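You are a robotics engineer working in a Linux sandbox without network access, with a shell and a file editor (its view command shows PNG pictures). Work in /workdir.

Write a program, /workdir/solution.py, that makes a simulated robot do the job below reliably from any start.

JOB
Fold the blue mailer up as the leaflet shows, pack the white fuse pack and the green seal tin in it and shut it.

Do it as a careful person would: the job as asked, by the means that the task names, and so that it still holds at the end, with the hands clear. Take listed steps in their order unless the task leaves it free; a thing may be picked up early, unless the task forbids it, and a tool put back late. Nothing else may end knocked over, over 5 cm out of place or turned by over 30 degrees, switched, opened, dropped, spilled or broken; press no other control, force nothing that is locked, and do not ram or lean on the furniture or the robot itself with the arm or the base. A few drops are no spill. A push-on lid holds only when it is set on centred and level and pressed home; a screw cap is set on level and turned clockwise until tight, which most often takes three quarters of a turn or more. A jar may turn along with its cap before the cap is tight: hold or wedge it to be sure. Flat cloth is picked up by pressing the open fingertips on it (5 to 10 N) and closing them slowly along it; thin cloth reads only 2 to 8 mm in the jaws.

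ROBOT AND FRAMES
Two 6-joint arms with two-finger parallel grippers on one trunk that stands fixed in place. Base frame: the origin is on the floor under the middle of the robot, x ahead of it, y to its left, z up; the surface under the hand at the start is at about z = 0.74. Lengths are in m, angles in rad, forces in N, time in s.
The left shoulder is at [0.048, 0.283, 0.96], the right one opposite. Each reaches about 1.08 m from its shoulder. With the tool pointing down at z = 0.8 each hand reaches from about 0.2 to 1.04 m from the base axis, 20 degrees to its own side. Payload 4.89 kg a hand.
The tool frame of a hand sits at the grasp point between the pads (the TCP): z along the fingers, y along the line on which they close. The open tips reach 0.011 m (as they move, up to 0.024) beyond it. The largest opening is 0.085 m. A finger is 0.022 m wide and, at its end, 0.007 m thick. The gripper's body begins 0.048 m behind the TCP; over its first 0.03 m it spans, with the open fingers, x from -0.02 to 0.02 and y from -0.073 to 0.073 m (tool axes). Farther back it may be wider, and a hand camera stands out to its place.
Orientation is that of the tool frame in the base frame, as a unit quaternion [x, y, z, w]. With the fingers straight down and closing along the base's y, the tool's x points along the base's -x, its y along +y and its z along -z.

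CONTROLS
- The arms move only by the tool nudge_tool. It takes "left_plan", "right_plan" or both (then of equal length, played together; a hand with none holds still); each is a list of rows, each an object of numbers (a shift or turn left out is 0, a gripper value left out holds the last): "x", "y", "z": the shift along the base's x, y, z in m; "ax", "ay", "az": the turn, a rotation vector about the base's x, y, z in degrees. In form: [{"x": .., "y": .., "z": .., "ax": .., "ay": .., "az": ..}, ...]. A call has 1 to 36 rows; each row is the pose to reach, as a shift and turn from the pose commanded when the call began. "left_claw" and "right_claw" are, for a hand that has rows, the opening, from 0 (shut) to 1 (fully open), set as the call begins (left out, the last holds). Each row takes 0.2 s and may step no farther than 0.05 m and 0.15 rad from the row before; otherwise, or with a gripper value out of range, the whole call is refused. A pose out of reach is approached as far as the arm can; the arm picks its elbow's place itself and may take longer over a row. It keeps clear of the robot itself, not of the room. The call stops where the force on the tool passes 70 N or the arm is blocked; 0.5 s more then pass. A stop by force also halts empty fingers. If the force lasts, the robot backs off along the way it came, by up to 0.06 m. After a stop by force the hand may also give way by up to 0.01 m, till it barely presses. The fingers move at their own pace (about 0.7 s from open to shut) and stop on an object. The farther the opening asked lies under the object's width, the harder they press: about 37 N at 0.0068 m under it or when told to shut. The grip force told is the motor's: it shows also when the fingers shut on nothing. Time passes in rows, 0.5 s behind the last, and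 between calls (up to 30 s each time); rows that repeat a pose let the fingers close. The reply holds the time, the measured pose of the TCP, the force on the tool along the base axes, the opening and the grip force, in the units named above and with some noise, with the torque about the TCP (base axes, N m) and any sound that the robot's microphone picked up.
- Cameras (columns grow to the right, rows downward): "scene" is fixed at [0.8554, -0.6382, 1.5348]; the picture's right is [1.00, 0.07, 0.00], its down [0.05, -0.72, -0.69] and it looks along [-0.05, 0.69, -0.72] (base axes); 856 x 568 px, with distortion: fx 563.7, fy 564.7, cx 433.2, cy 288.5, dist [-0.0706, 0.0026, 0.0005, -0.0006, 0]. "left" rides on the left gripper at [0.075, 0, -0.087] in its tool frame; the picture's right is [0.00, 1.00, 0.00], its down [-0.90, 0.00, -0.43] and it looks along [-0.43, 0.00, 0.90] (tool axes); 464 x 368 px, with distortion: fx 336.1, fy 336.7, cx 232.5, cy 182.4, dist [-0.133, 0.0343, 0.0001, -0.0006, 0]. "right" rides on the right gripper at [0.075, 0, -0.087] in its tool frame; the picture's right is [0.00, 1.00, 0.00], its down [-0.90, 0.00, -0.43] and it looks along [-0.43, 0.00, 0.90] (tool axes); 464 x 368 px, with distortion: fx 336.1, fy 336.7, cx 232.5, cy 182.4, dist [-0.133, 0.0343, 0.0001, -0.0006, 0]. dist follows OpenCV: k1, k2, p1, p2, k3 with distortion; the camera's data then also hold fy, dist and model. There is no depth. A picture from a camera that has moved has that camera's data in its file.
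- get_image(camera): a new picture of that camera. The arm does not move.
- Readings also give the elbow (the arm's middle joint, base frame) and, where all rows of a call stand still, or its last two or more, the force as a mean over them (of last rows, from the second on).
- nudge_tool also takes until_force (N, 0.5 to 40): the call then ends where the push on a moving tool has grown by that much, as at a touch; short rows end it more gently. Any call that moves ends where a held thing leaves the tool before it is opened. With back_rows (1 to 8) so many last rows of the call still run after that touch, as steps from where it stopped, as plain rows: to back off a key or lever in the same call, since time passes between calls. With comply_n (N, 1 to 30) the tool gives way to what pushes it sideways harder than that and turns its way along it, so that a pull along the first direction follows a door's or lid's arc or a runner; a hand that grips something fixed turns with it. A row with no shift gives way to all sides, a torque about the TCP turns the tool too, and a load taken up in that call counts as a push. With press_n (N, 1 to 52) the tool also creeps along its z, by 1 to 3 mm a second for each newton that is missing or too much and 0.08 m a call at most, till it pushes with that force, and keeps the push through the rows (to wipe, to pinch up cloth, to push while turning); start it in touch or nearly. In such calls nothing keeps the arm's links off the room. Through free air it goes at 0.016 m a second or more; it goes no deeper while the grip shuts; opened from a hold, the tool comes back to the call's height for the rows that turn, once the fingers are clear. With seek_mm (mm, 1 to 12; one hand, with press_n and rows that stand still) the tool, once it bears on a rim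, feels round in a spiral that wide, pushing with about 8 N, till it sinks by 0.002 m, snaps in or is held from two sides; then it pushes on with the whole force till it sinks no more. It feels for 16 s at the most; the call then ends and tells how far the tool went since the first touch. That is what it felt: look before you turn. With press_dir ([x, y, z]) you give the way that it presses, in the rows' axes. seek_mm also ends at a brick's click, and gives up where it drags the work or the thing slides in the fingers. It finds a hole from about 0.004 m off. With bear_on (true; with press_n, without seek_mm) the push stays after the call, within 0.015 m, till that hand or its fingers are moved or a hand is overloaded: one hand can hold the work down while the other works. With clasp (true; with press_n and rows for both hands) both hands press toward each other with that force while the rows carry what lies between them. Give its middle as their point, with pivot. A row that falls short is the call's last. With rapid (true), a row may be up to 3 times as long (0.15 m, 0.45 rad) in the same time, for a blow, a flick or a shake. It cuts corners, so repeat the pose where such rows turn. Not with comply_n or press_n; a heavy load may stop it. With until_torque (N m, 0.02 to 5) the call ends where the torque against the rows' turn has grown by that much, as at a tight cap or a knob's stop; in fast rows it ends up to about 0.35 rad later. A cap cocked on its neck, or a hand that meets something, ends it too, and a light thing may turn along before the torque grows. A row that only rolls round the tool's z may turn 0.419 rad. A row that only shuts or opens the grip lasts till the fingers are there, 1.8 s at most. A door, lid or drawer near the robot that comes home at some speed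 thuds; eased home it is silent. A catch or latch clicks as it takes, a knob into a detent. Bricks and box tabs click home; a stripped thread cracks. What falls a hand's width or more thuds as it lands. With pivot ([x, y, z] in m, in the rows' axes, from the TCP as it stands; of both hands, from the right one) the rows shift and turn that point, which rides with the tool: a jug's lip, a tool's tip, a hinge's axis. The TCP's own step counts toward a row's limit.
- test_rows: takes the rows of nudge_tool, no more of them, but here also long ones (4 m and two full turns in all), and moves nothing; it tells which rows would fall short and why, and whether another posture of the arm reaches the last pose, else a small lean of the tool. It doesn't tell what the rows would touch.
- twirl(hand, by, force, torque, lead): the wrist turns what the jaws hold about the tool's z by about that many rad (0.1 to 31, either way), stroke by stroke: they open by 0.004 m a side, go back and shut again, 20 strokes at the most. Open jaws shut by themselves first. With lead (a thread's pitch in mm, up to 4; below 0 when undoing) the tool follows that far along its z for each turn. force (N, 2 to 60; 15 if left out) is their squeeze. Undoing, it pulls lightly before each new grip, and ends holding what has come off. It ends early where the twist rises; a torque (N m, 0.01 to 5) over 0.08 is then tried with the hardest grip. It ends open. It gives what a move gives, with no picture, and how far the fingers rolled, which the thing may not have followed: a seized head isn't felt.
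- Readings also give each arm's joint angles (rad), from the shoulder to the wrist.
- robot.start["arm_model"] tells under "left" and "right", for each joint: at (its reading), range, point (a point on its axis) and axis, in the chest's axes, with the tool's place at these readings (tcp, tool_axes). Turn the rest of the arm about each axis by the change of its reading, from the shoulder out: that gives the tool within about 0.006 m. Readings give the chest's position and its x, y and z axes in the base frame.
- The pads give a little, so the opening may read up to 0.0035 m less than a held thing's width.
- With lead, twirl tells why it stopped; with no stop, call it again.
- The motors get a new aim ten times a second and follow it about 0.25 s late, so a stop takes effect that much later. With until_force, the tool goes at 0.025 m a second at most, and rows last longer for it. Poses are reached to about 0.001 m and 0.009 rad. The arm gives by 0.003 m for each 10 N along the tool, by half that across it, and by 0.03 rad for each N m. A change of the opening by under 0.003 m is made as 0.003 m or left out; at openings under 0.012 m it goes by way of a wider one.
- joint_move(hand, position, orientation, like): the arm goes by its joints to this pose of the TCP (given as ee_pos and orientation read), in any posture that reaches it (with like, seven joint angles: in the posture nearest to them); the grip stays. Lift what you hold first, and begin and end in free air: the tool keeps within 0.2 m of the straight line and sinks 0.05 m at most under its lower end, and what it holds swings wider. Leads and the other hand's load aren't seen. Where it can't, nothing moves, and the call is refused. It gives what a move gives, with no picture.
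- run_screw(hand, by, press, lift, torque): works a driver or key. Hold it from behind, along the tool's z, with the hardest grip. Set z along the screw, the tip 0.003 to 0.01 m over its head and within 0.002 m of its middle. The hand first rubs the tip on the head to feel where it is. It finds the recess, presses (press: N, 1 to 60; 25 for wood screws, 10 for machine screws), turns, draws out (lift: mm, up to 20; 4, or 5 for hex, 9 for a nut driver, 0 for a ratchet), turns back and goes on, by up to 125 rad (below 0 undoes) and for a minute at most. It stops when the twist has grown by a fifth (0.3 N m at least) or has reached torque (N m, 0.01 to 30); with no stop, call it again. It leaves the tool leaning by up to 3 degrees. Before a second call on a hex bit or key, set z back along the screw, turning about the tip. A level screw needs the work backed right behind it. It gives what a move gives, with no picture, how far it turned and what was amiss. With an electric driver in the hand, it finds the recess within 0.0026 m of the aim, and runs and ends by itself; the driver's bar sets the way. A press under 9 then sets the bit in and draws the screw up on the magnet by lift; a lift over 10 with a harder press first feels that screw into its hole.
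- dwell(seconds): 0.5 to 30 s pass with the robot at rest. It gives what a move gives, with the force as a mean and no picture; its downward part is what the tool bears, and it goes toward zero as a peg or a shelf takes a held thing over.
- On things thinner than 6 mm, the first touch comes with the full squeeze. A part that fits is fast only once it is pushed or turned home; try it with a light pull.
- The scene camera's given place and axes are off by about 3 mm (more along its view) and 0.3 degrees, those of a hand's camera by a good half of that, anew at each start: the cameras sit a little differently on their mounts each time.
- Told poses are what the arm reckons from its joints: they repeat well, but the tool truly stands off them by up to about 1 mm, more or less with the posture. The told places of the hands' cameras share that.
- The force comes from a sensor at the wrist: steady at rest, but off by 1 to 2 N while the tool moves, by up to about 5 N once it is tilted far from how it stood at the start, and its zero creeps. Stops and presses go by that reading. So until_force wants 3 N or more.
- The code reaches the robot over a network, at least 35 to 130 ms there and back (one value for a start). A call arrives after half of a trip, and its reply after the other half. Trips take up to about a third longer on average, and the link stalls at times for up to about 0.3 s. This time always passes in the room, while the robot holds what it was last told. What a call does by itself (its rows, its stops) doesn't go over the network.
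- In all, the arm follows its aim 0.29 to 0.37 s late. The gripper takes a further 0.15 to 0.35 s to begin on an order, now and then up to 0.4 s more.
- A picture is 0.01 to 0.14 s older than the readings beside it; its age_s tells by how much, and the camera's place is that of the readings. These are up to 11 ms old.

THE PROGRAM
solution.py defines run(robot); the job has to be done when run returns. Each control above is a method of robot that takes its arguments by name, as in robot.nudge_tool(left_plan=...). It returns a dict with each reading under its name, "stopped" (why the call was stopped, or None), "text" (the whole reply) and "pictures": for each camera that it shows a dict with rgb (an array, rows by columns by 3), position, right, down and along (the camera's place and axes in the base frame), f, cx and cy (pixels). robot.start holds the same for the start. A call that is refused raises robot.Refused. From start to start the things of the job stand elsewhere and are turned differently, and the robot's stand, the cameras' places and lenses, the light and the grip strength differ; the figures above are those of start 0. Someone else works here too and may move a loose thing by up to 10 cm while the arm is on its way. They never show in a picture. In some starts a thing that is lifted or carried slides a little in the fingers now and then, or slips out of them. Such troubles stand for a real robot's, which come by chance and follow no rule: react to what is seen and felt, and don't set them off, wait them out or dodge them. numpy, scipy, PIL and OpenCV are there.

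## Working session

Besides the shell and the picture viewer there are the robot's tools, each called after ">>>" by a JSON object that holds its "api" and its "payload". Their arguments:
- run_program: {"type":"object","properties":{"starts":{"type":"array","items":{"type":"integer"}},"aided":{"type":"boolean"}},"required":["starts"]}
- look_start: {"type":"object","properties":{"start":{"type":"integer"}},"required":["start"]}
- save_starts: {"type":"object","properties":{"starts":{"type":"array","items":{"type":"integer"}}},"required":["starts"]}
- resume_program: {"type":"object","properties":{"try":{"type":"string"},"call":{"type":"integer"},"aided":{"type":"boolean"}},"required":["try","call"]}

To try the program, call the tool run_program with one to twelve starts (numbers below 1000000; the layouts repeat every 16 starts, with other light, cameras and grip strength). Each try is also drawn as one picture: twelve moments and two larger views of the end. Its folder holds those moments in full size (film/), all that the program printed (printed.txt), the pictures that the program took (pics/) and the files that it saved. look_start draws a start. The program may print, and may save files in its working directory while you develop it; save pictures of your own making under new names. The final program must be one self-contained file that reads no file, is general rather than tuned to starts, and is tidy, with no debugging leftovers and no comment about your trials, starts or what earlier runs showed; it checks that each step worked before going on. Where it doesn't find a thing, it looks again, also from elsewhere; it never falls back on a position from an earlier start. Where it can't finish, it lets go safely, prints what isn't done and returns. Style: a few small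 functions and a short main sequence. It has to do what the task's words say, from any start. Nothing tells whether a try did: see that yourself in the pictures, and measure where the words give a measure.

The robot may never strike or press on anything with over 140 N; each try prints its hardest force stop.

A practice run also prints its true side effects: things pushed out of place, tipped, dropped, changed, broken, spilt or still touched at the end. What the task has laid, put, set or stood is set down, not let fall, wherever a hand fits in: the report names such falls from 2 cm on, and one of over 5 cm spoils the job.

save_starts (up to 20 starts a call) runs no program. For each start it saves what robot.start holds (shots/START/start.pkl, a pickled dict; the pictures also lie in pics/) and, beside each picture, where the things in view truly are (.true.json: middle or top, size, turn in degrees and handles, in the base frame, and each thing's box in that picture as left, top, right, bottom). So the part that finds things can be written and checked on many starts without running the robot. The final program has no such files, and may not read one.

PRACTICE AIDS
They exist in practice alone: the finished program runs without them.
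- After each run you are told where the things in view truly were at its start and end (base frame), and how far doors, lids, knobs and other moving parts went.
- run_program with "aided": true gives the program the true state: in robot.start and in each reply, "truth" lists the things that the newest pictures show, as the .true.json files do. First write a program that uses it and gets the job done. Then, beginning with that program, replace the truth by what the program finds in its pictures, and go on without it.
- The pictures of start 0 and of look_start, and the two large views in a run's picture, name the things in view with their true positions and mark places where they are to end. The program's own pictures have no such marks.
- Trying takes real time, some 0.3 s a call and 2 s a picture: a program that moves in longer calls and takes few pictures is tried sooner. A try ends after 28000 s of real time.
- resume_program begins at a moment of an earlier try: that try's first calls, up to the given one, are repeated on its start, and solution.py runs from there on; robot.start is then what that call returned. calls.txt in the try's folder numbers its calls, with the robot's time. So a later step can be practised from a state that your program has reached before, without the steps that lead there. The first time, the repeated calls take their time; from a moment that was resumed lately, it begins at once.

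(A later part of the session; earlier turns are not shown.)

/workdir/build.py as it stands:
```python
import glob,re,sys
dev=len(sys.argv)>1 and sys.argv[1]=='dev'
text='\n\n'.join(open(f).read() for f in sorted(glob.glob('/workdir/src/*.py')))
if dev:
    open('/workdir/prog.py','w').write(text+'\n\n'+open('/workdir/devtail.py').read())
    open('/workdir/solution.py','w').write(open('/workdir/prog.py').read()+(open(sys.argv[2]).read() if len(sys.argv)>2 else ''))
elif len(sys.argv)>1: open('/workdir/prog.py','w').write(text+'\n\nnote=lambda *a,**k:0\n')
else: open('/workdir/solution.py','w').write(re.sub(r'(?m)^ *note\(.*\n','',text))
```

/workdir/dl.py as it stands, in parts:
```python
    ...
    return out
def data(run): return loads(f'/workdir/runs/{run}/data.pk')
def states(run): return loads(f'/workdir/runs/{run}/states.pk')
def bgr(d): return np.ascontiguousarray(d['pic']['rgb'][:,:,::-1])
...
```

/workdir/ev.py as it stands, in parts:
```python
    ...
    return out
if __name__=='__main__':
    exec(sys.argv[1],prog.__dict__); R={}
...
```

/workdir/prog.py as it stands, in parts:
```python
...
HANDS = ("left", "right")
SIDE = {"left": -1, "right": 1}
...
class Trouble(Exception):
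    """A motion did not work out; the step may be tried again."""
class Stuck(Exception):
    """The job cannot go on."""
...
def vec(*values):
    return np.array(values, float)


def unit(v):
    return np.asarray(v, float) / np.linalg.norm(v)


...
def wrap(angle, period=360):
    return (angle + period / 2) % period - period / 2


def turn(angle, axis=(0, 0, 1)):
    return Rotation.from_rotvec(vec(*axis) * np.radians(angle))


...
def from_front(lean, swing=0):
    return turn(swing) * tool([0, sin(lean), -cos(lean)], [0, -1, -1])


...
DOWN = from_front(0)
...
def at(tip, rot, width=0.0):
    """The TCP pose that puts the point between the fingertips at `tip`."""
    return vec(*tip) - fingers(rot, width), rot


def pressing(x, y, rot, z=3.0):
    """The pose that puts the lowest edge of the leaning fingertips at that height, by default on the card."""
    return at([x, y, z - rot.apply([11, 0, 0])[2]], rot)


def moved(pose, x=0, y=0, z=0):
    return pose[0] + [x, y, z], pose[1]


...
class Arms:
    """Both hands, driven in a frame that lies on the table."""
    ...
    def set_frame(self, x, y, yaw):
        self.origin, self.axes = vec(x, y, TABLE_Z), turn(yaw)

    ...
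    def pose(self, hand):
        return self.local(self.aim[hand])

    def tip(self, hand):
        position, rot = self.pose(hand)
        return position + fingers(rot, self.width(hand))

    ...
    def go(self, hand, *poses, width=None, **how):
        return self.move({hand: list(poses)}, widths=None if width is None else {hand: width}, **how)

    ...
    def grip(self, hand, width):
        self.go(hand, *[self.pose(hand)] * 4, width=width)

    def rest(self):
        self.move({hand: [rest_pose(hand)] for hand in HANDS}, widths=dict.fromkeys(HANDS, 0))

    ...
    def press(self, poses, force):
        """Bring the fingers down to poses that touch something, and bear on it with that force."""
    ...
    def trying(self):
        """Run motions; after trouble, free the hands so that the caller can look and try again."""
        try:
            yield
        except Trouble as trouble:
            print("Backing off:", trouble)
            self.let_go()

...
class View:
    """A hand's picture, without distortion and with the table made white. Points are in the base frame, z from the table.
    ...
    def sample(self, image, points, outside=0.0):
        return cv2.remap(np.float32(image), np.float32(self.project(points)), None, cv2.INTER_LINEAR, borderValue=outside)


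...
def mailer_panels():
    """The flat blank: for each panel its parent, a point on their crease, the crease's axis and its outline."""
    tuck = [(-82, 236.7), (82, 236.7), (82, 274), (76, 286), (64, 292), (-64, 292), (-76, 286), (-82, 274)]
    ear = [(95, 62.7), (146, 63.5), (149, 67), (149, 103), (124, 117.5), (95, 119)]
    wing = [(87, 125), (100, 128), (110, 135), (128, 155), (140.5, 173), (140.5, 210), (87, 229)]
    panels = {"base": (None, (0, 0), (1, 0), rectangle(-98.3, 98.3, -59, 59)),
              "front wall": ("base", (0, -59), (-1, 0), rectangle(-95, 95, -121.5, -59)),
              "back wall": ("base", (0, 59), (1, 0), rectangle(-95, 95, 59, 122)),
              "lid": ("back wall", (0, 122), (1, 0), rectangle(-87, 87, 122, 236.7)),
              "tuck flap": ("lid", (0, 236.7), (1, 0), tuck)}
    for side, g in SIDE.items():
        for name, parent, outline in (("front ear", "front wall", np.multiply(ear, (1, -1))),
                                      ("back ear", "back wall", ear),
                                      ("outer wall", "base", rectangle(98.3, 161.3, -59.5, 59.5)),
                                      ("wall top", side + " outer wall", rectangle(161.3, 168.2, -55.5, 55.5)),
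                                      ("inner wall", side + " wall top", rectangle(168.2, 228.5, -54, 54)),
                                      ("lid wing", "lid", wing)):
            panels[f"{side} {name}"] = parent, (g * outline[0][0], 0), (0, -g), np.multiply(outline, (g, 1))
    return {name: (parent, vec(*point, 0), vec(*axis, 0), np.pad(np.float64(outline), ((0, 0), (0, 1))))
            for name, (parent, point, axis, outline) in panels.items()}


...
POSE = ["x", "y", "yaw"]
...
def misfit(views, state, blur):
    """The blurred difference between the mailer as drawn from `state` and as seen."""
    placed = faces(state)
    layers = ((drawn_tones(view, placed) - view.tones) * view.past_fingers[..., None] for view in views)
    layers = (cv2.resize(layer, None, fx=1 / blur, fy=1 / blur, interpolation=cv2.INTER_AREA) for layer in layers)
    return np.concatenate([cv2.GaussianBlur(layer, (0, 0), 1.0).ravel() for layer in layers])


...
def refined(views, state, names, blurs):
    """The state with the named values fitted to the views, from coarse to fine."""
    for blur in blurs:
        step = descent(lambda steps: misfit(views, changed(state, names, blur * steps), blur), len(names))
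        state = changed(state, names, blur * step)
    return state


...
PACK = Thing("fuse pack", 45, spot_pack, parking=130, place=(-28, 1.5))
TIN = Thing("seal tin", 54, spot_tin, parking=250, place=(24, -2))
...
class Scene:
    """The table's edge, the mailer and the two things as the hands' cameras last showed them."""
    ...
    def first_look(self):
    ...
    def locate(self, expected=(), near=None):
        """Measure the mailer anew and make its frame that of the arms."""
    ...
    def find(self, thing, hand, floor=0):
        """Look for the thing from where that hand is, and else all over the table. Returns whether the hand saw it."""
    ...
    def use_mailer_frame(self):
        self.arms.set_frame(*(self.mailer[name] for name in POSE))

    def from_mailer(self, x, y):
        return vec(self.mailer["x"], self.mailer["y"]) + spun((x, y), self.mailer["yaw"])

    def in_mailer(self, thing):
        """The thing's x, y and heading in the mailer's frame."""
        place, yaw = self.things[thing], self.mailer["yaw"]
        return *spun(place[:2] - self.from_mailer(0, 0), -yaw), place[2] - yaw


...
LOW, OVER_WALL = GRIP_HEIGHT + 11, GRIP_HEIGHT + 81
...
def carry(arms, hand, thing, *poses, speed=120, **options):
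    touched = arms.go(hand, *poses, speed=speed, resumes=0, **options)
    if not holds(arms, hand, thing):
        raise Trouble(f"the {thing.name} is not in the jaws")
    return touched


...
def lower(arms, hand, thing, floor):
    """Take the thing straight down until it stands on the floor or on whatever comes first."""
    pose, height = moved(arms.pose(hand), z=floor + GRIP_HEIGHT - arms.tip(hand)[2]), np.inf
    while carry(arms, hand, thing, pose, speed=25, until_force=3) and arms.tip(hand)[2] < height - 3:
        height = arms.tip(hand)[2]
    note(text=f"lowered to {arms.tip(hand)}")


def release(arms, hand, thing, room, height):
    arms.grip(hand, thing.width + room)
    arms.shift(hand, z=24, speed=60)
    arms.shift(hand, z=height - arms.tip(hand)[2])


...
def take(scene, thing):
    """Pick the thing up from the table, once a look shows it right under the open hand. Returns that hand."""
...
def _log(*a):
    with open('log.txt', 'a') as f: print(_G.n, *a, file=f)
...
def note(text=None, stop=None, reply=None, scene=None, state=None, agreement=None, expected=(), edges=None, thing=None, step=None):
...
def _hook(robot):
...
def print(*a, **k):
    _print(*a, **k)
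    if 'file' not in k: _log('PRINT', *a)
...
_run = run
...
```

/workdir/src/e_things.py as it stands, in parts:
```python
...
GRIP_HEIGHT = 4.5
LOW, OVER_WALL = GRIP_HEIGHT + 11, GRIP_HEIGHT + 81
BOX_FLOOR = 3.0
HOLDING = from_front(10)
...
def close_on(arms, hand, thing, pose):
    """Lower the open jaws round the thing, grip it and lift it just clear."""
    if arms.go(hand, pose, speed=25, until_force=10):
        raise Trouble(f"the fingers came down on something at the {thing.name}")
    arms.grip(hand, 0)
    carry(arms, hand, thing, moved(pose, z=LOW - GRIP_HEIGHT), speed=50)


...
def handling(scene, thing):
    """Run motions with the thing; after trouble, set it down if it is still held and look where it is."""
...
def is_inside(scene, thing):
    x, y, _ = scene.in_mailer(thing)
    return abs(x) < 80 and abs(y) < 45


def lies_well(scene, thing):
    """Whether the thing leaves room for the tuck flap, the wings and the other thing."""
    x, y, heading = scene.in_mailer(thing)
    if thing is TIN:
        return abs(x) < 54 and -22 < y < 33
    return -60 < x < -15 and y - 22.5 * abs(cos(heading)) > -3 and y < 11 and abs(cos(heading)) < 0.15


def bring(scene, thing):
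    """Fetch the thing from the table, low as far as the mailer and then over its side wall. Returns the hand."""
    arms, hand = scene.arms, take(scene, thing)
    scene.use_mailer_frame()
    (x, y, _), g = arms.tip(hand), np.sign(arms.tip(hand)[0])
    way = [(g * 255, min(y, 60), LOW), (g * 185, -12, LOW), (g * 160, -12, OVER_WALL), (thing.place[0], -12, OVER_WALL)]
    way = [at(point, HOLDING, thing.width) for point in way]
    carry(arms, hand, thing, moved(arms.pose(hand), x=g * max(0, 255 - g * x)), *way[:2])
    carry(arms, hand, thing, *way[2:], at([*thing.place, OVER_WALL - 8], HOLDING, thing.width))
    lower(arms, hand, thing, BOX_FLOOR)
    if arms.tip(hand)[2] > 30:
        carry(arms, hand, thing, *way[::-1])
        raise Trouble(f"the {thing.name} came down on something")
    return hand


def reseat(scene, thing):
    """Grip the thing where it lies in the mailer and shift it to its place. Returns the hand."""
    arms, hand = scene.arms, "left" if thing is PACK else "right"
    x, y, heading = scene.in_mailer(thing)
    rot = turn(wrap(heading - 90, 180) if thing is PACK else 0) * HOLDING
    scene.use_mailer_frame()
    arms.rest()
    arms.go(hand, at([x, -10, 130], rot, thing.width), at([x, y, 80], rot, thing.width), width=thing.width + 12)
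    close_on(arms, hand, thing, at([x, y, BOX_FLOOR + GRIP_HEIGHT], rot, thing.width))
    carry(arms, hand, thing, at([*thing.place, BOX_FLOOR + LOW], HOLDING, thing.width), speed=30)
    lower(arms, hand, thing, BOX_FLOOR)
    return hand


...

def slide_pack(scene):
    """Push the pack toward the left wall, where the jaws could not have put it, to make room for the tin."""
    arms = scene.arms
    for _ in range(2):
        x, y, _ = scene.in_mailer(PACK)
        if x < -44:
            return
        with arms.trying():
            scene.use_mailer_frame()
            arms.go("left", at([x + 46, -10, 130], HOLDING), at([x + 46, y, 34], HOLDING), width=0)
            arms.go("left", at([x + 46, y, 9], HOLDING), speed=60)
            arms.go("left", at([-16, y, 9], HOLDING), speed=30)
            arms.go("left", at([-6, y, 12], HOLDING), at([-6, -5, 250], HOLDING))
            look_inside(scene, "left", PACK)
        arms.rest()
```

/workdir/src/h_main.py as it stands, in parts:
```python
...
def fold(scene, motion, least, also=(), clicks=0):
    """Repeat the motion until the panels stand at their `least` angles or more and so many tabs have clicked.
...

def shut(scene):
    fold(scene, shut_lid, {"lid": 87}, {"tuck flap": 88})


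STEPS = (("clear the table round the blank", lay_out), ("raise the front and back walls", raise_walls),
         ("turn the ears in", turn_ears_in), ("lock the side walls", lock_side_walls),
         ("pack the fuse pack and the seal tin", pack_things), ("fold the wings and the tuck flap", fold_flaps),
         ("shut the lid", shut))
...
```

```bash
cd /workdir; python3 - <<'EOF'
import pickle,numpy as np,cv2
def load(d):
    o=[]
    with open(d+'/data.pk','rb') as f:
        while f.peek(1): o.append(pickle.load(f))
    return o
D=[d for d in load('runs/057_start34') if d['n']>249]
print([(d['n'],d['cam']) for d in D])
print(next(v for k,v in D[-1]['known'].items() if 'pack' in k))
ims=[d['pic']['rgb'] for d in D if d['cam']=='left'][:3]
D2=[d for d in load('runs/057_start38') if d['n']>250]
print([(d['n'],d['cam'],[(k[-4:],v['centre'],v['yaw'],v['tilt']) for k,v in d['truth'].items() if 'pack' in k]) for d in D2 if d['cam']=='left'][:12])
cv2.imwrite('view/a.png',np.hstack(ims)[...,::-1])
EOF
awk '/STEP 4/{f=1} f' runs/057_start38/log.txt | grep -vE "key |over |   69 " | cut -c1-125 | head -40
```

```text
[(254, 'left'), (260, 'left'), (261, 'right'), (263, 'left'), (264, 'right'), (266, 'left'), (267, 'right'), (269, 'left'), (270, 'right'), (272, 'left'), (273, 'right'), (275, 'left'), (276, 'right')]
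{'name': 'white fuse pack', 'centre': [0.709, 0.146, 0.749], 'size': [0.1, 0.045, 0.019], 'yaw': 1.0, 'tilt': 180, 'foot_top_z': [0.74, 0.759]}
[(264, 'left', [('pack', [0.734, 0.4, 0.749], 0.0, 0)]), (270, 'left', [('pack', [0.734, 0.4, 0.749], 0.0, 0)]), (273, 'left', [('pack', [0.734, 0.4, 0.749], 0.0, 0)]), (275, 'left', [('pack', [0.734, 0.4, 0.749], 0.0, 0)]), (286, 'left', [('pack', [0.691, 0.142, 0.749], 2.0, 0)]), (288, 'left', [('pack', [0.691, 0.142, 0.749], 2.0, 0)]), (291, 'left', [('pack', [0.691, 0.142, 0.749], 2.0, 0)]), (293, 'left', [('pack', [0.691, 0.142, 0.749], 2.0, 0)]), (299, 'left', [('pack', [0.691, 0.142, 0.749], 2.0, 0)]), (301, 'left', [('pack', [0.691, 0.142, 0.749], 2.0, 0)]), (304, 'left', [('pack', [0.691, 0.142, 0.749], 2.0, 0)]), (306, 'left', [('pack', [0.691, 0.142, 0.749], 2.0, 0)])]
271 STEP 4 pack the fuse pack and the seal tin
273    saw fuse pack [734.5 400.1   0. ] err (array([0.5, 0.1]), 9, 0)
275    saw fuse pack [734.5 400.    0. ] err (array([0.5, 0. ]), 9, 0)
281 PRINT Backing off: INJECTED drop of fuse pack at 140 85.5
286    saw fuse pack [691.6 141.7   0.7] err (array([ 0.6, -0.3]), 9, 0)
289 LOC [708.    1.9 -87.8] err [ 3.  -0.1  0.2] ag 0.96    t=605.4
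291    saw fuse pack [691.3 142.9   2.7] err (array([0.3, 0.9]), 9, 0)
293    saw fuse pack [690.7 143.1   2.5] err (array([-0.3,  1.1]), 9, 0)
294 PRINT Backing off: the fingers came down on something at the fuse pack
299    saw fuse pack [691.6 142.4   2.3] err (array([0.6, 0.4]), 9, 0)
302 LOC [710.4   3.1 -86.4] err [2.4 0.1 0.6] ag 0.95    t=621.4
304    saw fuse pack [691.3 143.2   2.8] err (array([0.3, 1.2]), 9, 0)
306    saw fuse pack [691.2 142.6   2.4] err (array([0.2, 0.6]), 9, 0)
307 PRINT Backing off: the fingers came down on something at the fuse pack
312    saw fuse pack [691.9 142.4   2.2] err (array([0.9, 0.4]), 9, 0)
315 LOC [713.4   7.8 -83.5] err [2.4 0.8 0.5] ag 0.96    t=637.9
317    saw fuse pack [691.  142.3   1.7] err (array([-0. ,  0.3]), 9, 0)
319    saw fuse pack [690.9 142.2   1.7] err (array([-0.1,  0.2]), 9, 0)
322 PRINT Backing off: the fuse pack is not in the jaws
327    saw fuse pack [694.  126.7   2.1] err (array([0. , 0.7]), 9, 0)
330 LOC [755.5 -54.1 -78.6] err [ 2.5 -0.1  0.4] ag 0.95    t=663.4
332    saw fuse pack [694.  126.3   0.8] err (array([0. , 0.3]), 9, 0)
334    saw fuse pack [693.5 125.5   0.1] err (array([-0.5, -0.5]), 9, 0)
341    lowered to [-29.1   1.4  14.5] l[0 1 1]w45 r[ 1 -2  0]w0
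346    saw fuse pack [751.8 -24.5  11.9] err (array([-0.2,  0.5]), 12, 0)
346    fuse pack in mailer at [-29.7   2.3  90.5] l[0 1 0]w0 r[ 1 -1  0]w0
349 LOC [755.9 -54.  -79. ] err [2.9 1.  0. ] ag 0.85    t=695.0
355    saw fuse pack [748.1  -4.7  10.6] err (array([ 0.1, -1.7]), 12, 0)
355    fuse pack in mailer at [-49.9   1.7  89.6] l[0 0 0]w0 r[ 2 -1  0]w0
358    saw seal tin [ 651.7 -492.1    0. ] err (array([-0.3, -1.1]), 9, 0)
360    saw seal tin [ 652.  -492.1    0. ] err (array([-0. , -1.1]), 9, 0)
366 PRINT Backing off: INJECTED drop of seal tin at 140 85.5
371    saw seal tin [ 766.3 -197.4    0. ] err (array([ 0.3, -2.4]), 9, 0)
374 LOC [756.2 -54.1 -78.8] err [3.2 0.9 0.2] ag 0.89    t=739.0
376    saw seal tin [ 766.3 -197.2    0. ] err (array([ 0.3, -2.2]), 9, 0)
378    saw seal tin [ 766.2 -197.2    0. ] err (array([ 0.2, -2.2]), 9, 0)
379 PRINT Backing off: the fingers came down on something at the seal tin
384    saw seal tin [ 766.6 -196.8    0. ] err (array([ 0.6, -1.8]), 9, 0)
387 LOC [757.3 -52.8 -79.2] err [3.3 0.2 0.8] ag 0.87    t=756.1
389    saw seal tin [ 765.8 -196.9    0. ] err (array([-0.2, -1.9]), 9, 0)
```

View /workdir/view/a.png

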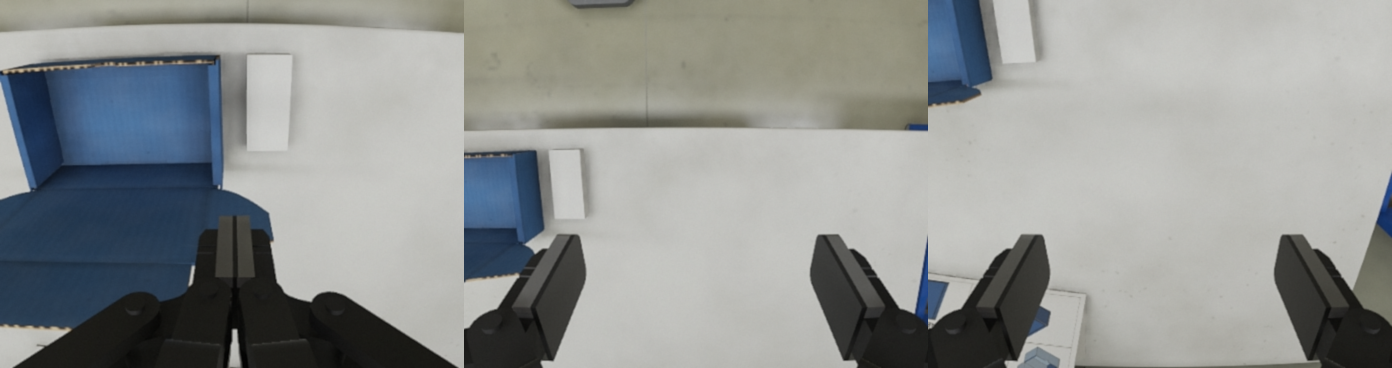

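```bash
cd /workdir
cat > snip.py <<'EOF'

def run(robot):
    _hook(robot); scene = Scene(Arms(robot)); arms = scene.arms
    scene.first_look()
    def slide(thing, hand, floor, shift, force, width, lean=0):
        x, y, heading = scene.things[thing]
        rot = from_front(lean, -90 if thing is TIN else wrap(heading, 180) - 90 + (90 if wrap(heading, 180) < 0 else -90) * (width > 0))
        top = floor + 19
        arms.set_frame(0, 0, 0)
        arms.go(hand, at([x, y, 90], rot, width), width=width)
        arms.press({hand: at([x, y, top - rot.apply([11, 0, 0])[2]], rot, width)}, force)
        note(text='pressed')
        arms.shift(hand, *shift, speed=30)
        note(text='slid')
        arms.shift(hand, z=80)
        scene.find(thing, hand, floor)
        _log('RESULT', thing.name, floor, force, width, 'asked', shift, 'got', scene.things[thing] - (x, y, heading))
    for thing, hand, g in ((PACK, 'left', 1), (TIN, 'right', -1)):
        for shift, force, width in (((0, g * 40), 8, 0), ((40, 0), 8, 0), ((0, -g * 40), 16, 0), ((-40, 0), 8, 50 if thing is PACK else 20)):
            with arms.trying(): slide(thing, hand, 0, shift, force, width)
        hand = take(scene, thing); scene.use_mailer_frame()
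        spot = scene.from_mailer(0, 0); arms.set_frame(0, 0, 0)
        carry(arms, hand, thing, at([*spot, LOW + 3], from_front(10, -90), thing.width))
        lower(arms, hand, thing, 3); release(arms, hand, thing, 20, 110); scene.find(thing, hand, 3)
        for shift, force, width in (((0, g * 30), 8, 0), ((20, 0), 8, 0), ((0, g * 30), 16, 0), ((0, g * 30), 8, 50 if thing is PACK else 20)):
            with arms.trying(): slide(thing, hand, 3, shift, force, width)
        scene.locate()
EOF
python3 build.py dev snip.py && python3 -c "import solution"
```

```text
(no output)
```

>>> {"api": "run_program", "payload": {"starts": [13], "aided": true}}

```text
start 13: the program ran to its end; ended at 237 s after 182 calls; force stops 0; side effects: none; picture: runs/058_start13/film.png
truly, at the start (base frame, m): blue mailer middle [0.75, -0.007, 0.741], turned -93.0 degrees; white fuse pack middle [0.749, 0.314, 0.749], turned 180.0 degrees; blue mailer inside top [0.754, -0.007, 0.743], turned -93.0 degrees; green seal tin middle [0.734, -0.315, 0.749], turned -176.0 degrees; blue mailer left inner wall middle [0.761, 0.192, 0.741], turned to 0.0 degrees (shut 90.0, open 0.0); blue mailer left wall top middle [0.759, 0.158, 0.741], turned to 0.0 degrees (shut 90.0, open 0.0); blue mailer left front ear middle [0.668, 0.119, 0.741], turned to -0.0 degrees (shut 90.0, open 0.0); blue mailer left outer wall middle [0.758, 0.123, 0.741], turned to -0.0 degrees (shut 90.0, open 0.0); blue mailer right front ear middle [0.655, -0.123, 0.741], turned to -0.0 degrees (shut 90.0, open 0.0); blue mailer right inner wall middle [0.74, -0.206, 0.741], turned to 0.0 degrees (shut 90.0, open 0.0); blue mailer left back ear middle [0.846, 0.109, 0.741], turned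 to 0.0 degrees (shut 90.0, open 0.0); blue mailer right wall top middle [0.741, -0.171, 0.741], turned to 0.0 degrees (shut 90.0, open 0.0); blue mailer right outer wall middle [0.743, -0.137, 0.741], turned to -0.0 degrees (shut 90.0, open 0.0); blue mailer front wall middle [0.66, -0.002, 0.741], turned to 0.0 degrees (shut 90.0, open 0.0); blue mailer left lid wing middle [0.936, 0.094, 0.741], turned to 0.0 degrees (shut 90.0, open 0.0); blue mailer right back ear middle [0.833, -0.133, 0.741], turned to 0.0 degrees (shut 90.0, open 0.0)
truly, at the end (base frame, m): blue mailer middle [0.758, 0.02, 0.741], turned -94.0 degrees; white fuse pack middle [0.759, 0.087, 0.752], turned 178.0 degrees; blue mailer inside top [0.762, 0.02, 0.743], turned -94.0 degrees; green seal tin middle [0.778, -0.046, 0.752], turned -175.0 degrees; blue mailer right front ear middle [0.661, -0.095, 0.742], turned to 0.1 degrees (shut 90.0, open 0.0); blue mailer left front ear middle [0.677, 0.147, 0.742], turned to 0.0 degrees (shut 90.0, open 0.0); blue mailer right inner wall middle [0.746, -0.178, 0.742], turned to -0.0 degrees (shut 90.0, open 0.0); blue mailer right wall top middle [0.748, -0.144, 0.742], turned to 0.0 degrees (shut 90.0, open 0.0); blue mailer right outer wall middle [0.75, -0.109, 0.742], turned to 0.0 degrees (shut 90.0, open 0.0); blue mailer left inner wall middle [0.771, 0.219, 0.742], turned to -0.0 degrees (shut 90.0, open 0.0); blue mailer left wall top middle [0.769, 0.185, 0.742], turned to 0.0 degrees (shut 90.0, open 0.0); blue mailer left outer wall middle [0.766, 0.15, 0.742], turned to 0.0 degrees (shut 90.0, open 0.0); blue mailer front wall middle [0.668, 0.026, 0.742], turned to 0.1 degrees (shut 90.0, open 0.0); blue mailer right back ear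 middle [0.839, -0.106, 0.742], turned to 0.1 degrees (shut 90.0, open 0.0); blue mailer left back ear middle [0.855, 0.136, 0.742], turned to 0.0 degrees (shut 90.0, open 0.0); blue mailer back wall middle [0.849, 0.015, 0.741], turned to 0.0 degrees (shut 90.0, open 0.0)
truly, parts that move: blue mailer left inner wall turns from 90 (shut) to 0 (open) degrees: 0 at the start, 0 to 0 on the way, -0 at the end; blue mailer left wall top turns from 90 (shut) to 0 (open) degrees: 0 at the start, 0 to 0 on the way, 0 at the end; blue mailer left front ear turns from 90 (shut) to 0 (open) degrees: -0 at the start, -0 to -0 on the way, 0 at the end; blue mailer left outer wall turns from 90 (shut) to 0 (open) degrees: -0 at the start, -0 to 0.1 on the way, 0 at the end; blue mailer right front ear turns from 90 (shut) to 0 (open) degrees: -0 at the start, -0 to 0.1 on the way, 0.1 at the end; blue mailer right inner wall turns from 90 (shut) to 0 (open) degrees: 0 at the start, 0 to 0 on the way, -0 at the end; blue mailer left back ear turns from 90 (shut) to 0 (open) degrees: 0 at the start, 0 to 0 on the way, 0 at the end; blue mailer right wall top turns from 90 (shut) to 0 (open) degrees: 0 at the start, 0 to 0 on the way, 0 at the end
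```

```bash
cd /workdir; grep -E "RESULT|slid|PRINT|LOC|STOP" runs/058_start13/log.txt | cut -c1-125
```

```text
9 LOC [750.9  -5.7 -93.1] err [ 0.9  1.3 -0.1] ag 0.99  edges [578.7 582.4] mounts [ 0.7  1.3 -0.2  0.1 -0.1 -0.1  0.5 -0.7 -
14    slid l[ 0 -4  8]w0 r[ 0 -1  0]w0
26 RESULT fuse pack 0 8 0 asked (0, 40) got [  2.1  41.2 359.8]
30    slid l[-2  0  5]w0 r[0 0 0]w85
32 RESULT fuse pack 0 8 0 asked (40, 0) got [  36.4   -0.5 -359.8]
37    slid l[ 0  2 13]w0 r[0 0 0]w85
49 RESULT fuse pack 0 16 0 asked (0, -40) got [  1.  -38.7 359.6]
53    slid l[2 0 4]w50 r[0 0 0]w85
55 RESULT fuse pack 0 8 50 asked (-40, 0) got [ -41.     0.1 -359.6]
73    slid l[ 0 -3 10]w0 r[0 0 0]w85
75 RESULT fuse pack 3 8 0 asked (0, 30) got [ 1.3 -0.2  2.3]
80    slid l[-5  0 11]w0 r[1 0 0]w85
82 RESULT fuse pack 3 8 0 asked (20, 0) got [  5.4   7.5 356.9]
87    slid l[-1 -6 13]w0 r[1 0 0]w85
99 RESULT fuse pack 3 16 0 asked (0, 30) got [ 2.4 19.3 -0.8]
103    slid l[-1 -3  6]w50 r[0 0 0]w85
105 RESULT fuse pack 3 8 50 asked (0, 30) got [-2.5  9.3  0.3]
108 LOC [758.1  28.2 -93.9] err [0.1 1.2 0.1] ag 0.92    t=145.4
113    slid l[2 0 1]w0 r[1 3 6]w0
115 RESULT seal tin 0 8 0 asked (0, -40) got [  0.6 -38.7   0. ]
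120    slid l[2 0 1]w0 r[-3 -1  7]w0
122 RESULT seal tin 0 8 0 asked (40, 0) got [38.9 -0.3  0. ]
127    slid l[2 0 2]w0 r[ 0 -5 11]w0
129 RESULT seal tin 0 16 0 asked (0, 40) got [ 0.7 39.3  0. ]
134    slid l[1 0 1]w0 r[3 0 5]w20
136 RESULT seal tin 0 8 20 asked (-40, 0) got [-39.4   0.2   0. ]
155    slid l[1 0 1]w0 r[0 3 6]w0
157 RESULT seal tin 3 8 0 asked (0, -30) got [  0.2 -29.3   0. ]
162    slid l[1 0 1]w0 r[-2 -1  6]w0
164 RESULT seal tin 3 8 0 asked (20, 0) got [19.2  0.6  0. ]
170    slid l[1 0 1]w0 r[ 2  4 14]w0
172 RESULT seal tin 3 16 0 asked (0, -30) got [ -0.2 -29.9   0. ]
177    slid l[1 0 2]w0 r[0 2 7]w20
179 RESULT seal tin 3 8 20 asked (0, -30) got [  0.4 -14.6   0. ]
182 LOC [758.9  22.2 -93.7] err [0.9 2.2 0.3] ag 0.90    t=236.7
```

```bash
cd /workdir
python3 build.py lib; cat > lidv.py <<'EOF'
import pickle,sys,glob
from prog import *
np.set_printoptions(precision=1,suppress=True,linewidth=200)
def load(p):
    o=[]
    with open(p,'rb') as f:
        while f.peek(1): o.append(pickle.load(f))
    return o
def last(run):
    D=load(f'runs/{run}/data.pk')[-2:]; S=load(f'runs/{run}/states.pk')[-1]
    return [View(d['pic'],d['width'],S[1][HANDS.index(d['cam'])]) for d in D],S[3],D
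if __name__=='__main__':
    ims=[]
    for run in ('057_start35','057_start46','057_start32','048_start21','048_start27'):
        views,state,D=last(run); out=[]
        for a in range(74,100,3):
            s=refined(views,state|{'lid':a,'tuck flap':88+(91-a)},POSE,(2,2,2))
            out.append(np.square(misfit(views,s,2)).sum())
        print(run,vec(*out))
        if len(ims)<2: ims.append(np.hstack([d['pic']['rgb'] for d in D]))
    cv2.imwrite('view/a.png',np.vstack(ims)[...,::-1])
EOF
python3 lidv.py
```

```text
057_start35 [2871.5 2785.  2732.2 2700.  2708.4 2646.9 2664.5 2674.5 2692.8]
057_start46 [2891.  2810.7 2749.1 2693.2 2664.9 2581.8 2569.3 2563.3 2588.5]
057_start32 [3077.7 3007.1 2947.6 2890.1 2849.3 2784.2 2762.4 2761.8 2769.1]
048_start21 [2152.3 2085.1 2014.2 1971.9 1953.7 1884.9 1874.7 1875.  1908. ]
048_start27 [1929.7 1863.3 1792.9 1749.8 1719.9 1631.9 1629.2 1629.4 1627.4]
```

View /workdir/view/a.png

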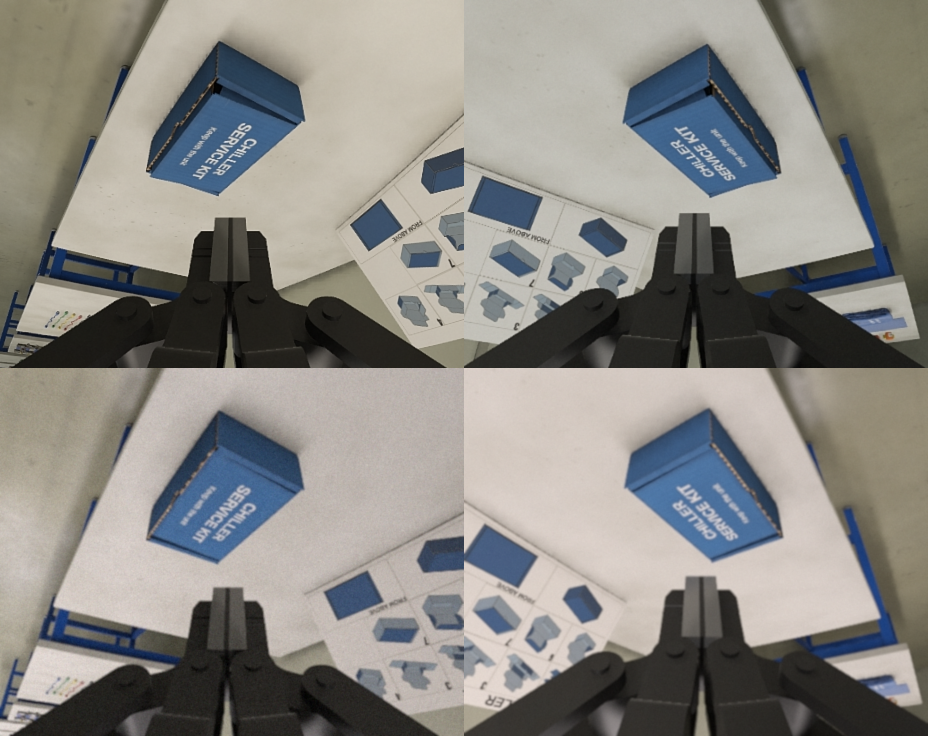

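```bash
cd /workdir; cp -r src old/src_057; python3 - <<'EOF'
p='src/e_things.py'; s=open(p).read()
old=s[s.index('def reseat(scene, thing):'):s.index('def slide_pack(scene):')]
new='''def slide(scene, hand, thing, goal, rot, floor):
    """Bear on the thing's top and slide it to `goal`, away from a wall that leaves no room for the jaws."""
    arms, start = scene.arms, vec(*scene.in_mailer(thing)[:2])
    touch = start + 10 * unit(goal - start)
    scene.use_mailer_frame()
    arms.rest()
    arms.go(hand, pressing(touch[0], -10, rot, 130), pressing(*touch, rot, 50))
    arms.press({hand: pressing(*touch, rot, floor + 19)}, 8)
    arms.shift(hand, *(goal - start), speed=30)
    arms.shift(hand, z=230)


def reseat(scene, hand, thing):
    """Grip the thing where it lies in the mailer and shift it to its place."""
    arms, (x, y, heading) = scene.arms, scene.in_mailer(thing)
    rot = turn(wrap(heading - 90, 180)) * HOLDING
    scene.use_mailer_frame()
    arms.rest()
    arms.go(hand, at([x, -10, 130], rot, thing.width), at([x, y, 80], rot, thing.width), width=thing.width + 12)
    close_on(arms, hand, thing, at([x, y, BOX_FLOOR + GRIP_HEIGHT], rot, thing.width))
    carry(arms, hand, thing, at([*thing.place, BOX_FLOOR + LOW], HOLDING, thing.width), speed=30)
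    lower(arms, hand, thing, BOX_FLOOR)
    release(arms, hand, thing, 6, 250)


def look_inside(scene, hand, thing):
    scene.arms.go(hand, at([0, 10, 255], DOWN), width=0)
    scene.find(thing, hand, BOX_FLOOR)
    note(text=f"{thing.name} in mailer at {vec(*scene.in_mailer(thing))}")


def advance(scene, thing):
    """One move that takes the thing from where it lies toward its place in the mailer."""
    x, y, _ = scene.in_mailer(thing)
    hand = "left" if x < 0 else "right"
    if abs(x) > 190 or abs(y) > 130:
        hand = bring(scene, thing)
    elif not is_inside(scene, thing):
        slide(scene, hand, thing, vec(SIDE[hand] * 230, -12), from_front(30, SIDE[hand] * 90), 0)
        return scene.find(thing, hand)
    elif thing is TIN:
        slide(scene, hand, thing, vec(*thing.place), HOLDING, BOX_FLOOR)
    else:
        reseat(scene, hand, thing)
    look_inside(scene, hand, thing)


def stow(scene, thing):
    """Put the thing in the mailer."""
    for _ in range(6):
        with handling(scene, thing):
            advance(scene, thing)
        scene.locate()
        if lies_well(scene, thing):
            return
    raise Stuck(f"the {thing.name} does not lie in its place in the mailer")


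'''
s=s.replace(old,new)
s=s.replace('''        raise Trouble(f"the {thing.name} came down on something")
    return hand''','''        raise Trouble(f"the {thing.name} came down on something")
    release(arms, hand, thing, 6, 250)
    return hand''')
open(p,'w').write(s)

p='src/g_lid.py'; s=open(p).read()
s+='''

def lid_gap(scene):
    """How much higher the box's outline is at the front than at the back, seen from low at the side."""
    scene.arms.go("right", at([200, 0, 160], from_front(50, 90)))
    view = scene.view("right")
    scene.arms.rest()
    plumb_lines = np.array([[(*scene.from_mailer(-100, y), z) for z in range(40, 100)] for y in (-45, 45)])
    front, back = (view.sample(view.tones[..., 0], plumb_lines) > 0.5).cumsum(1).argmax(1)
    note(text=f"outline {front + 40} {back + 40}")
    return front - back
'''
open(p,'w').write(s)

p='src/h_main.py'; s=open(p).read()
s=s.replace('''def shut(scene):
    fold(scene, shut_lid, {"lid": 87}, {"tuck flap": 88})
''','''def shut(scene):
    for _ in range(2):
        fold(scene, shut_lid, {"lid": 80}, {"tuck flap": 88})
        if lid_gap(scene) < 4:
            return
    raise Stuck("the lid does not lie flush")
''')
open(p,'w').write(s)
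EOF
sed -n 86,115p src/e_things.py
```

```text
        with handling(scene, thing):
            hand = take(scene, thing)
            arms.set_frame(scene.edge + thing.parking, side * aside, -90)
            carry(arms, hand, thing, at([0, 0, LOW], HOLDING, thing.width))
            lower(arms, hand, thing, 0)
            release(arms, hand, thing, 26, 110)
            scene.find(thing, hand)
    raise Stuck(f"the {thing.name} is still in the way")


def is_inside(scene, thing):
    x, y, _ = scene.in_mailer(thing)
    return abs(x) < 80 and abs(y) < 45


def lies_well(scene, thing):
    """Whether the thing leaves room for the tuck flap, the wings and the other thing."""
    x, y, heading = scene.in_mailer(thing)
    if thing is TIN:
        return abs(x) < 54 and -22 < y < 33
    return -60 < x < -15 and y - 22.5 * abs(cos(heading)) > -3 and y < 11 and abs(cos(heading)) < 0.15


def bring(scene, thing):
    """Fetch the thing from the table, low as far as the mailer and then over its side wall. Returns the hand."""
    arms, hand = scene.arms, take(scene, thing)
    scene.use_mailer_frame()
    (x, y, _), g = arms.tip(hand), np.sign(arms.tip(hand)[0])
    way = [(g * 255, min(y, 60), LOW), (g * 185, -12, LOW), (g * 160, -12, OVER_WALL), (thing.place[0], -12, OVER_WALL)]
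    way = [at(point, HOLDING, thing.width) for point in way]
```

```bash
cd /workdir; python3 - <<'EOF'
p='src/e_things.py'; s=open(p).read()
old=s[s.index('def advance(scene, thing):'):s.index('def slide_pack(scene):')]
new='''def put_in(scene, thing):
    """Take the thing from where it lies to its place in the mailer, and look at it there."""
    x, y, _ = scene.in_mailer(thing)
    hand = "left" if x < 0 else "right"
    if not is_inside(scene, thing):
        if abs(x) < 190 and abs(y) < 130:
            slide(scene, hand, thing, vec(SIDE[hand] * 230, -12), from_front(30, SIDE[hand] * 90), 0)
        hand = bring(scene, thing)
    elif thing is TIN:
        slide(scene, hand, thing, vec(*thing.place), HOLDING, BOX_FLOOR)
    elif abs(x) < 42:
        reseat(scene, hand, thing)
    look_inside(scene, hand, thing)


def stow(scene, thing):
    for _ in range(6):
        with handling(scene, thing):
            put_in(scene, thing)
        scene.locate()
        if lies_well(scene, thing):
            return
    if not is_inside(scene, thing):
        raise Stuck(f"the {thing.name} is not in the mailer")


'''
s=s.replace(old,new)
s=s.replace('''    arms.shift(hand, z=230)
''','''    arms.shift(hand, z=230)
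    scene.things[thing][:2] = scene.from_mailer(*goal)
''')
open(p,'w').write(s)
EOF
python3 build.py dev && python3 smoke.py 2>&1 | tail -4 | cut -c1-200
cat > snip.py <<'EOF'

_bring = bring
_PLANS = {125: ([(35, OVER_WALL)], [(70, OVER_WALL)]), 71: ([(165, 70)], [(170, 55)]), -49: ([(62, OVER_WALL)], [(62, OVER_WALL)]), 140: ([(140, OVER_WALL)], [(140, OVER_WALL)]), -66: ([(128, OVER_WALL)], [(112, OVER_WALL)])}
_faults = {}
def bring(scene, thing):
    if not _faults[thing]: return _bring(scene, thing)
    fx, fz = _faults[thing].pop(0)
    arms, hand = scene.arms, take(scene, thing)
    scene.use_mailer_frame()
    (x, y, _), g = arms.tip(hand), np.sign(arms.tip(hand)[0])
    way = [p for p in [(g * 255, min(y, 60), LOW), (g * 185, -12, LOW), (g * 160, -12, OVER_WALL)] if g * p[0] > fx] + [(g * fx, -12, fz)]
    carry(arms, hand, thing, moved(arms.pose(hand), x=g * max(0, 255 - g * x)), *[at(p, HOLDING, thing.width) for p in way])
    arms.grip(hand, thing.width + 6); arms.grip(hand, 0)
    raise Trouble(f'INJECTED drop of {thing.name} at {fx} {fz}')
def run(robot):
    tr = robot.start['truth']; tr = tr if isinstance(tr, list) else tr['things']
    yaw = next(t['yaw'] for t in tr if t['name'] == 'blue mailer')
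    plan = _PLANS[min(_PLANS, key=lambda k: abs(k - yaw))]
    _faults.update({PACK: plan[0], TIN: plan[1]})
    _hook(robot); _run(robot)
EOF
cp snip.py inject.py; python3 build.py dev snip.py && python3 -c "import solution"
```

```text
  File "/workdir/solution.py", line 1126, in lid_gap
    front, back = (view.sample(view.tones[..., 0], plumb_lines) > 0.5).cumsum(1).argmax(1)
                   ^^^^^^^^^^^
AttributeError: 'NoneType' object has no attribute 'sample'
```

```bash
cd /workdir; grep -n "view" smoke.py | cut -c1-160; python3 - <<'EOF'
import re
s=open('/workdir/smoke.py').read()
s2=re.sub(r'(Scene\.view\s*=\s*lambda[^:]*:\s*)None', r'\1__import__("lidv").last("057_start35")[0][1]', s)
print(s!=s2); open('/workdir/smoke.py','w').write(s2)
EOF
```

```text
False
```

```bash
cd /workdir; cat smoke.py | cut -c1-170
```

```text
"""Run solution.py (dev build) in my own model, with faked vision and things."""
import os,sys,numpy as np,sim,importlib.util
sp=importlib.util.spec_from_file_location('P','/workdir/solution.py'); P=importlib.util.module_from_spec(sp); sp.loader.exec_module(P)
os.makedirs('/tmp/w',exist_ok=True); os.chdir('/tmp/w'); os.system('rm -f log.txt states.pk')
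class S(sim.Sim):
    items={'pack':np.array([750.,314,30]),'tin':np.array([734.,-315,0])}; held={}; nl=0
    def reply(s,stop):
        o=super().reply(stop)
        for h in P.HANDS:
            p=o[h+'_ee_pos']*1000; o[h+'_finger_force']=0; R=sim.Rot.from_quat(o[h+'_orientation']); p=p+R.apply([0,0,22])
            for k,w in (('pack',.045),('tin',.054)):
                if s.claw[h[0]]==0 and s.was[h[0]]>w and np.hypot(*(p[:2]-s.items[k][:2]))<6 and p[2]<752: s.held[h]=k
                if s.held.get(h)==k:
                    if s.claw[h[0]]>0: del s.held[h]
                    else: o[h+'_grip_width']=w; o[h+'_finger_force']=37; s.items[k]=np.r_[p[:2],P.bearing(-R.apply([1,0,0]))*(k=='pack')]
            if h not in s.held and s.claw[h[0]]==0 and p[2]<752 and abs(p[0]-s.items['pack'][0])<9 and 0<s.items['pack'][1]-p[1]<34.5: s.items['pack'][1]=p[1]+34.5
        s.was=dict(s.claw)
        if len(s.latched)>s.nl: o['heard']='click, click'; s.nl+=1
        return o
    was={'l':0,'r':0}
    def nudge_tool(s,until_force=None,**k): return super().nudge_tool(until_force=until_force and until_force+10,**k)
    def get_image(s,camera): return dict(pictures={camera:None})
r=S(c=(.70,.02),yaw=-110,edge=.58)
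def state(*a):
    p,yaw,_=r.box(); A=r.angles(); return dict(x=p[0]*1000,y=p[1]*1000,yaw=yaw,base=0)|{k:A[v] for k,v in P._SH.items()}
P.View=lambda *a:None; P.fitted=P.calibrated=state; P.agreement=lambda *a:1; P.table_edge=lambda v:580.; P._dump=lambda *a:0
P.PACK=P.PACK._replace(spot=lambda v,f:r.items['pack'].copy()); P.TIN=P.TIN._replace(spot=lambda v,f:r.items['tin'].copy())
_n=P.note
def note(**k):
    _n(**k)
    if 'state' in k or ('reply' in k and r.warn):
        if r.warn or r.hits: P._log('      ',r.warn,{a:round(v) for a,v in r.hits.items() if v>2 and '.' in a and '.pad' not in a})
        r.warn={}; r.hits={}
    if k.get('step')==5: r.m.body('base').mass[0]+=.15
P.note=note
try: P.run(r)
finally: os.system('cut -c1-260 log.txt')
```

```bash
cd /workdir; python3 - <<'EOF'
s=open('smoke.py').read()
s=s.replace('P.View=lambda *a:None;','_V=__import__("lidv").last("057_start46")[0][1]; P.View=lambda *a:_V;')
open('smoke.py','w').write(s)
EOF
python3 build.py lib; python3 build.py dev && python3 smoke.py 2>&1 | tail -4 | cut -c1-200; python3 build.py dev inject.py && python3 -c "import solution"
```

```text
  File "/workdir/lidv.py", line 6, in load
    with open(p,'rb') as f:
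         ~~~~^^^^^^^^
FileNotFoundError: [Errno 2] No such file or directory: 'runs/057_start46/data.pk'
```

```bash
cd /workdir; sed -i "s#f'runs/#f'/workdir/runs/#g" lidv.py; python3 build.py dev && python3 smoke.py 2>&1 | tail -4 | cut -c1-200; python3 build.py dev inject.py && python3 -c "import solution"
```

```text
358        {} {}
361    outline 45 62 l[0 0 0]w0 r[0 0 0]w0
361 PRINT The mailer is folded, packed and shut.
The mailer is folded, packed and shut.
```

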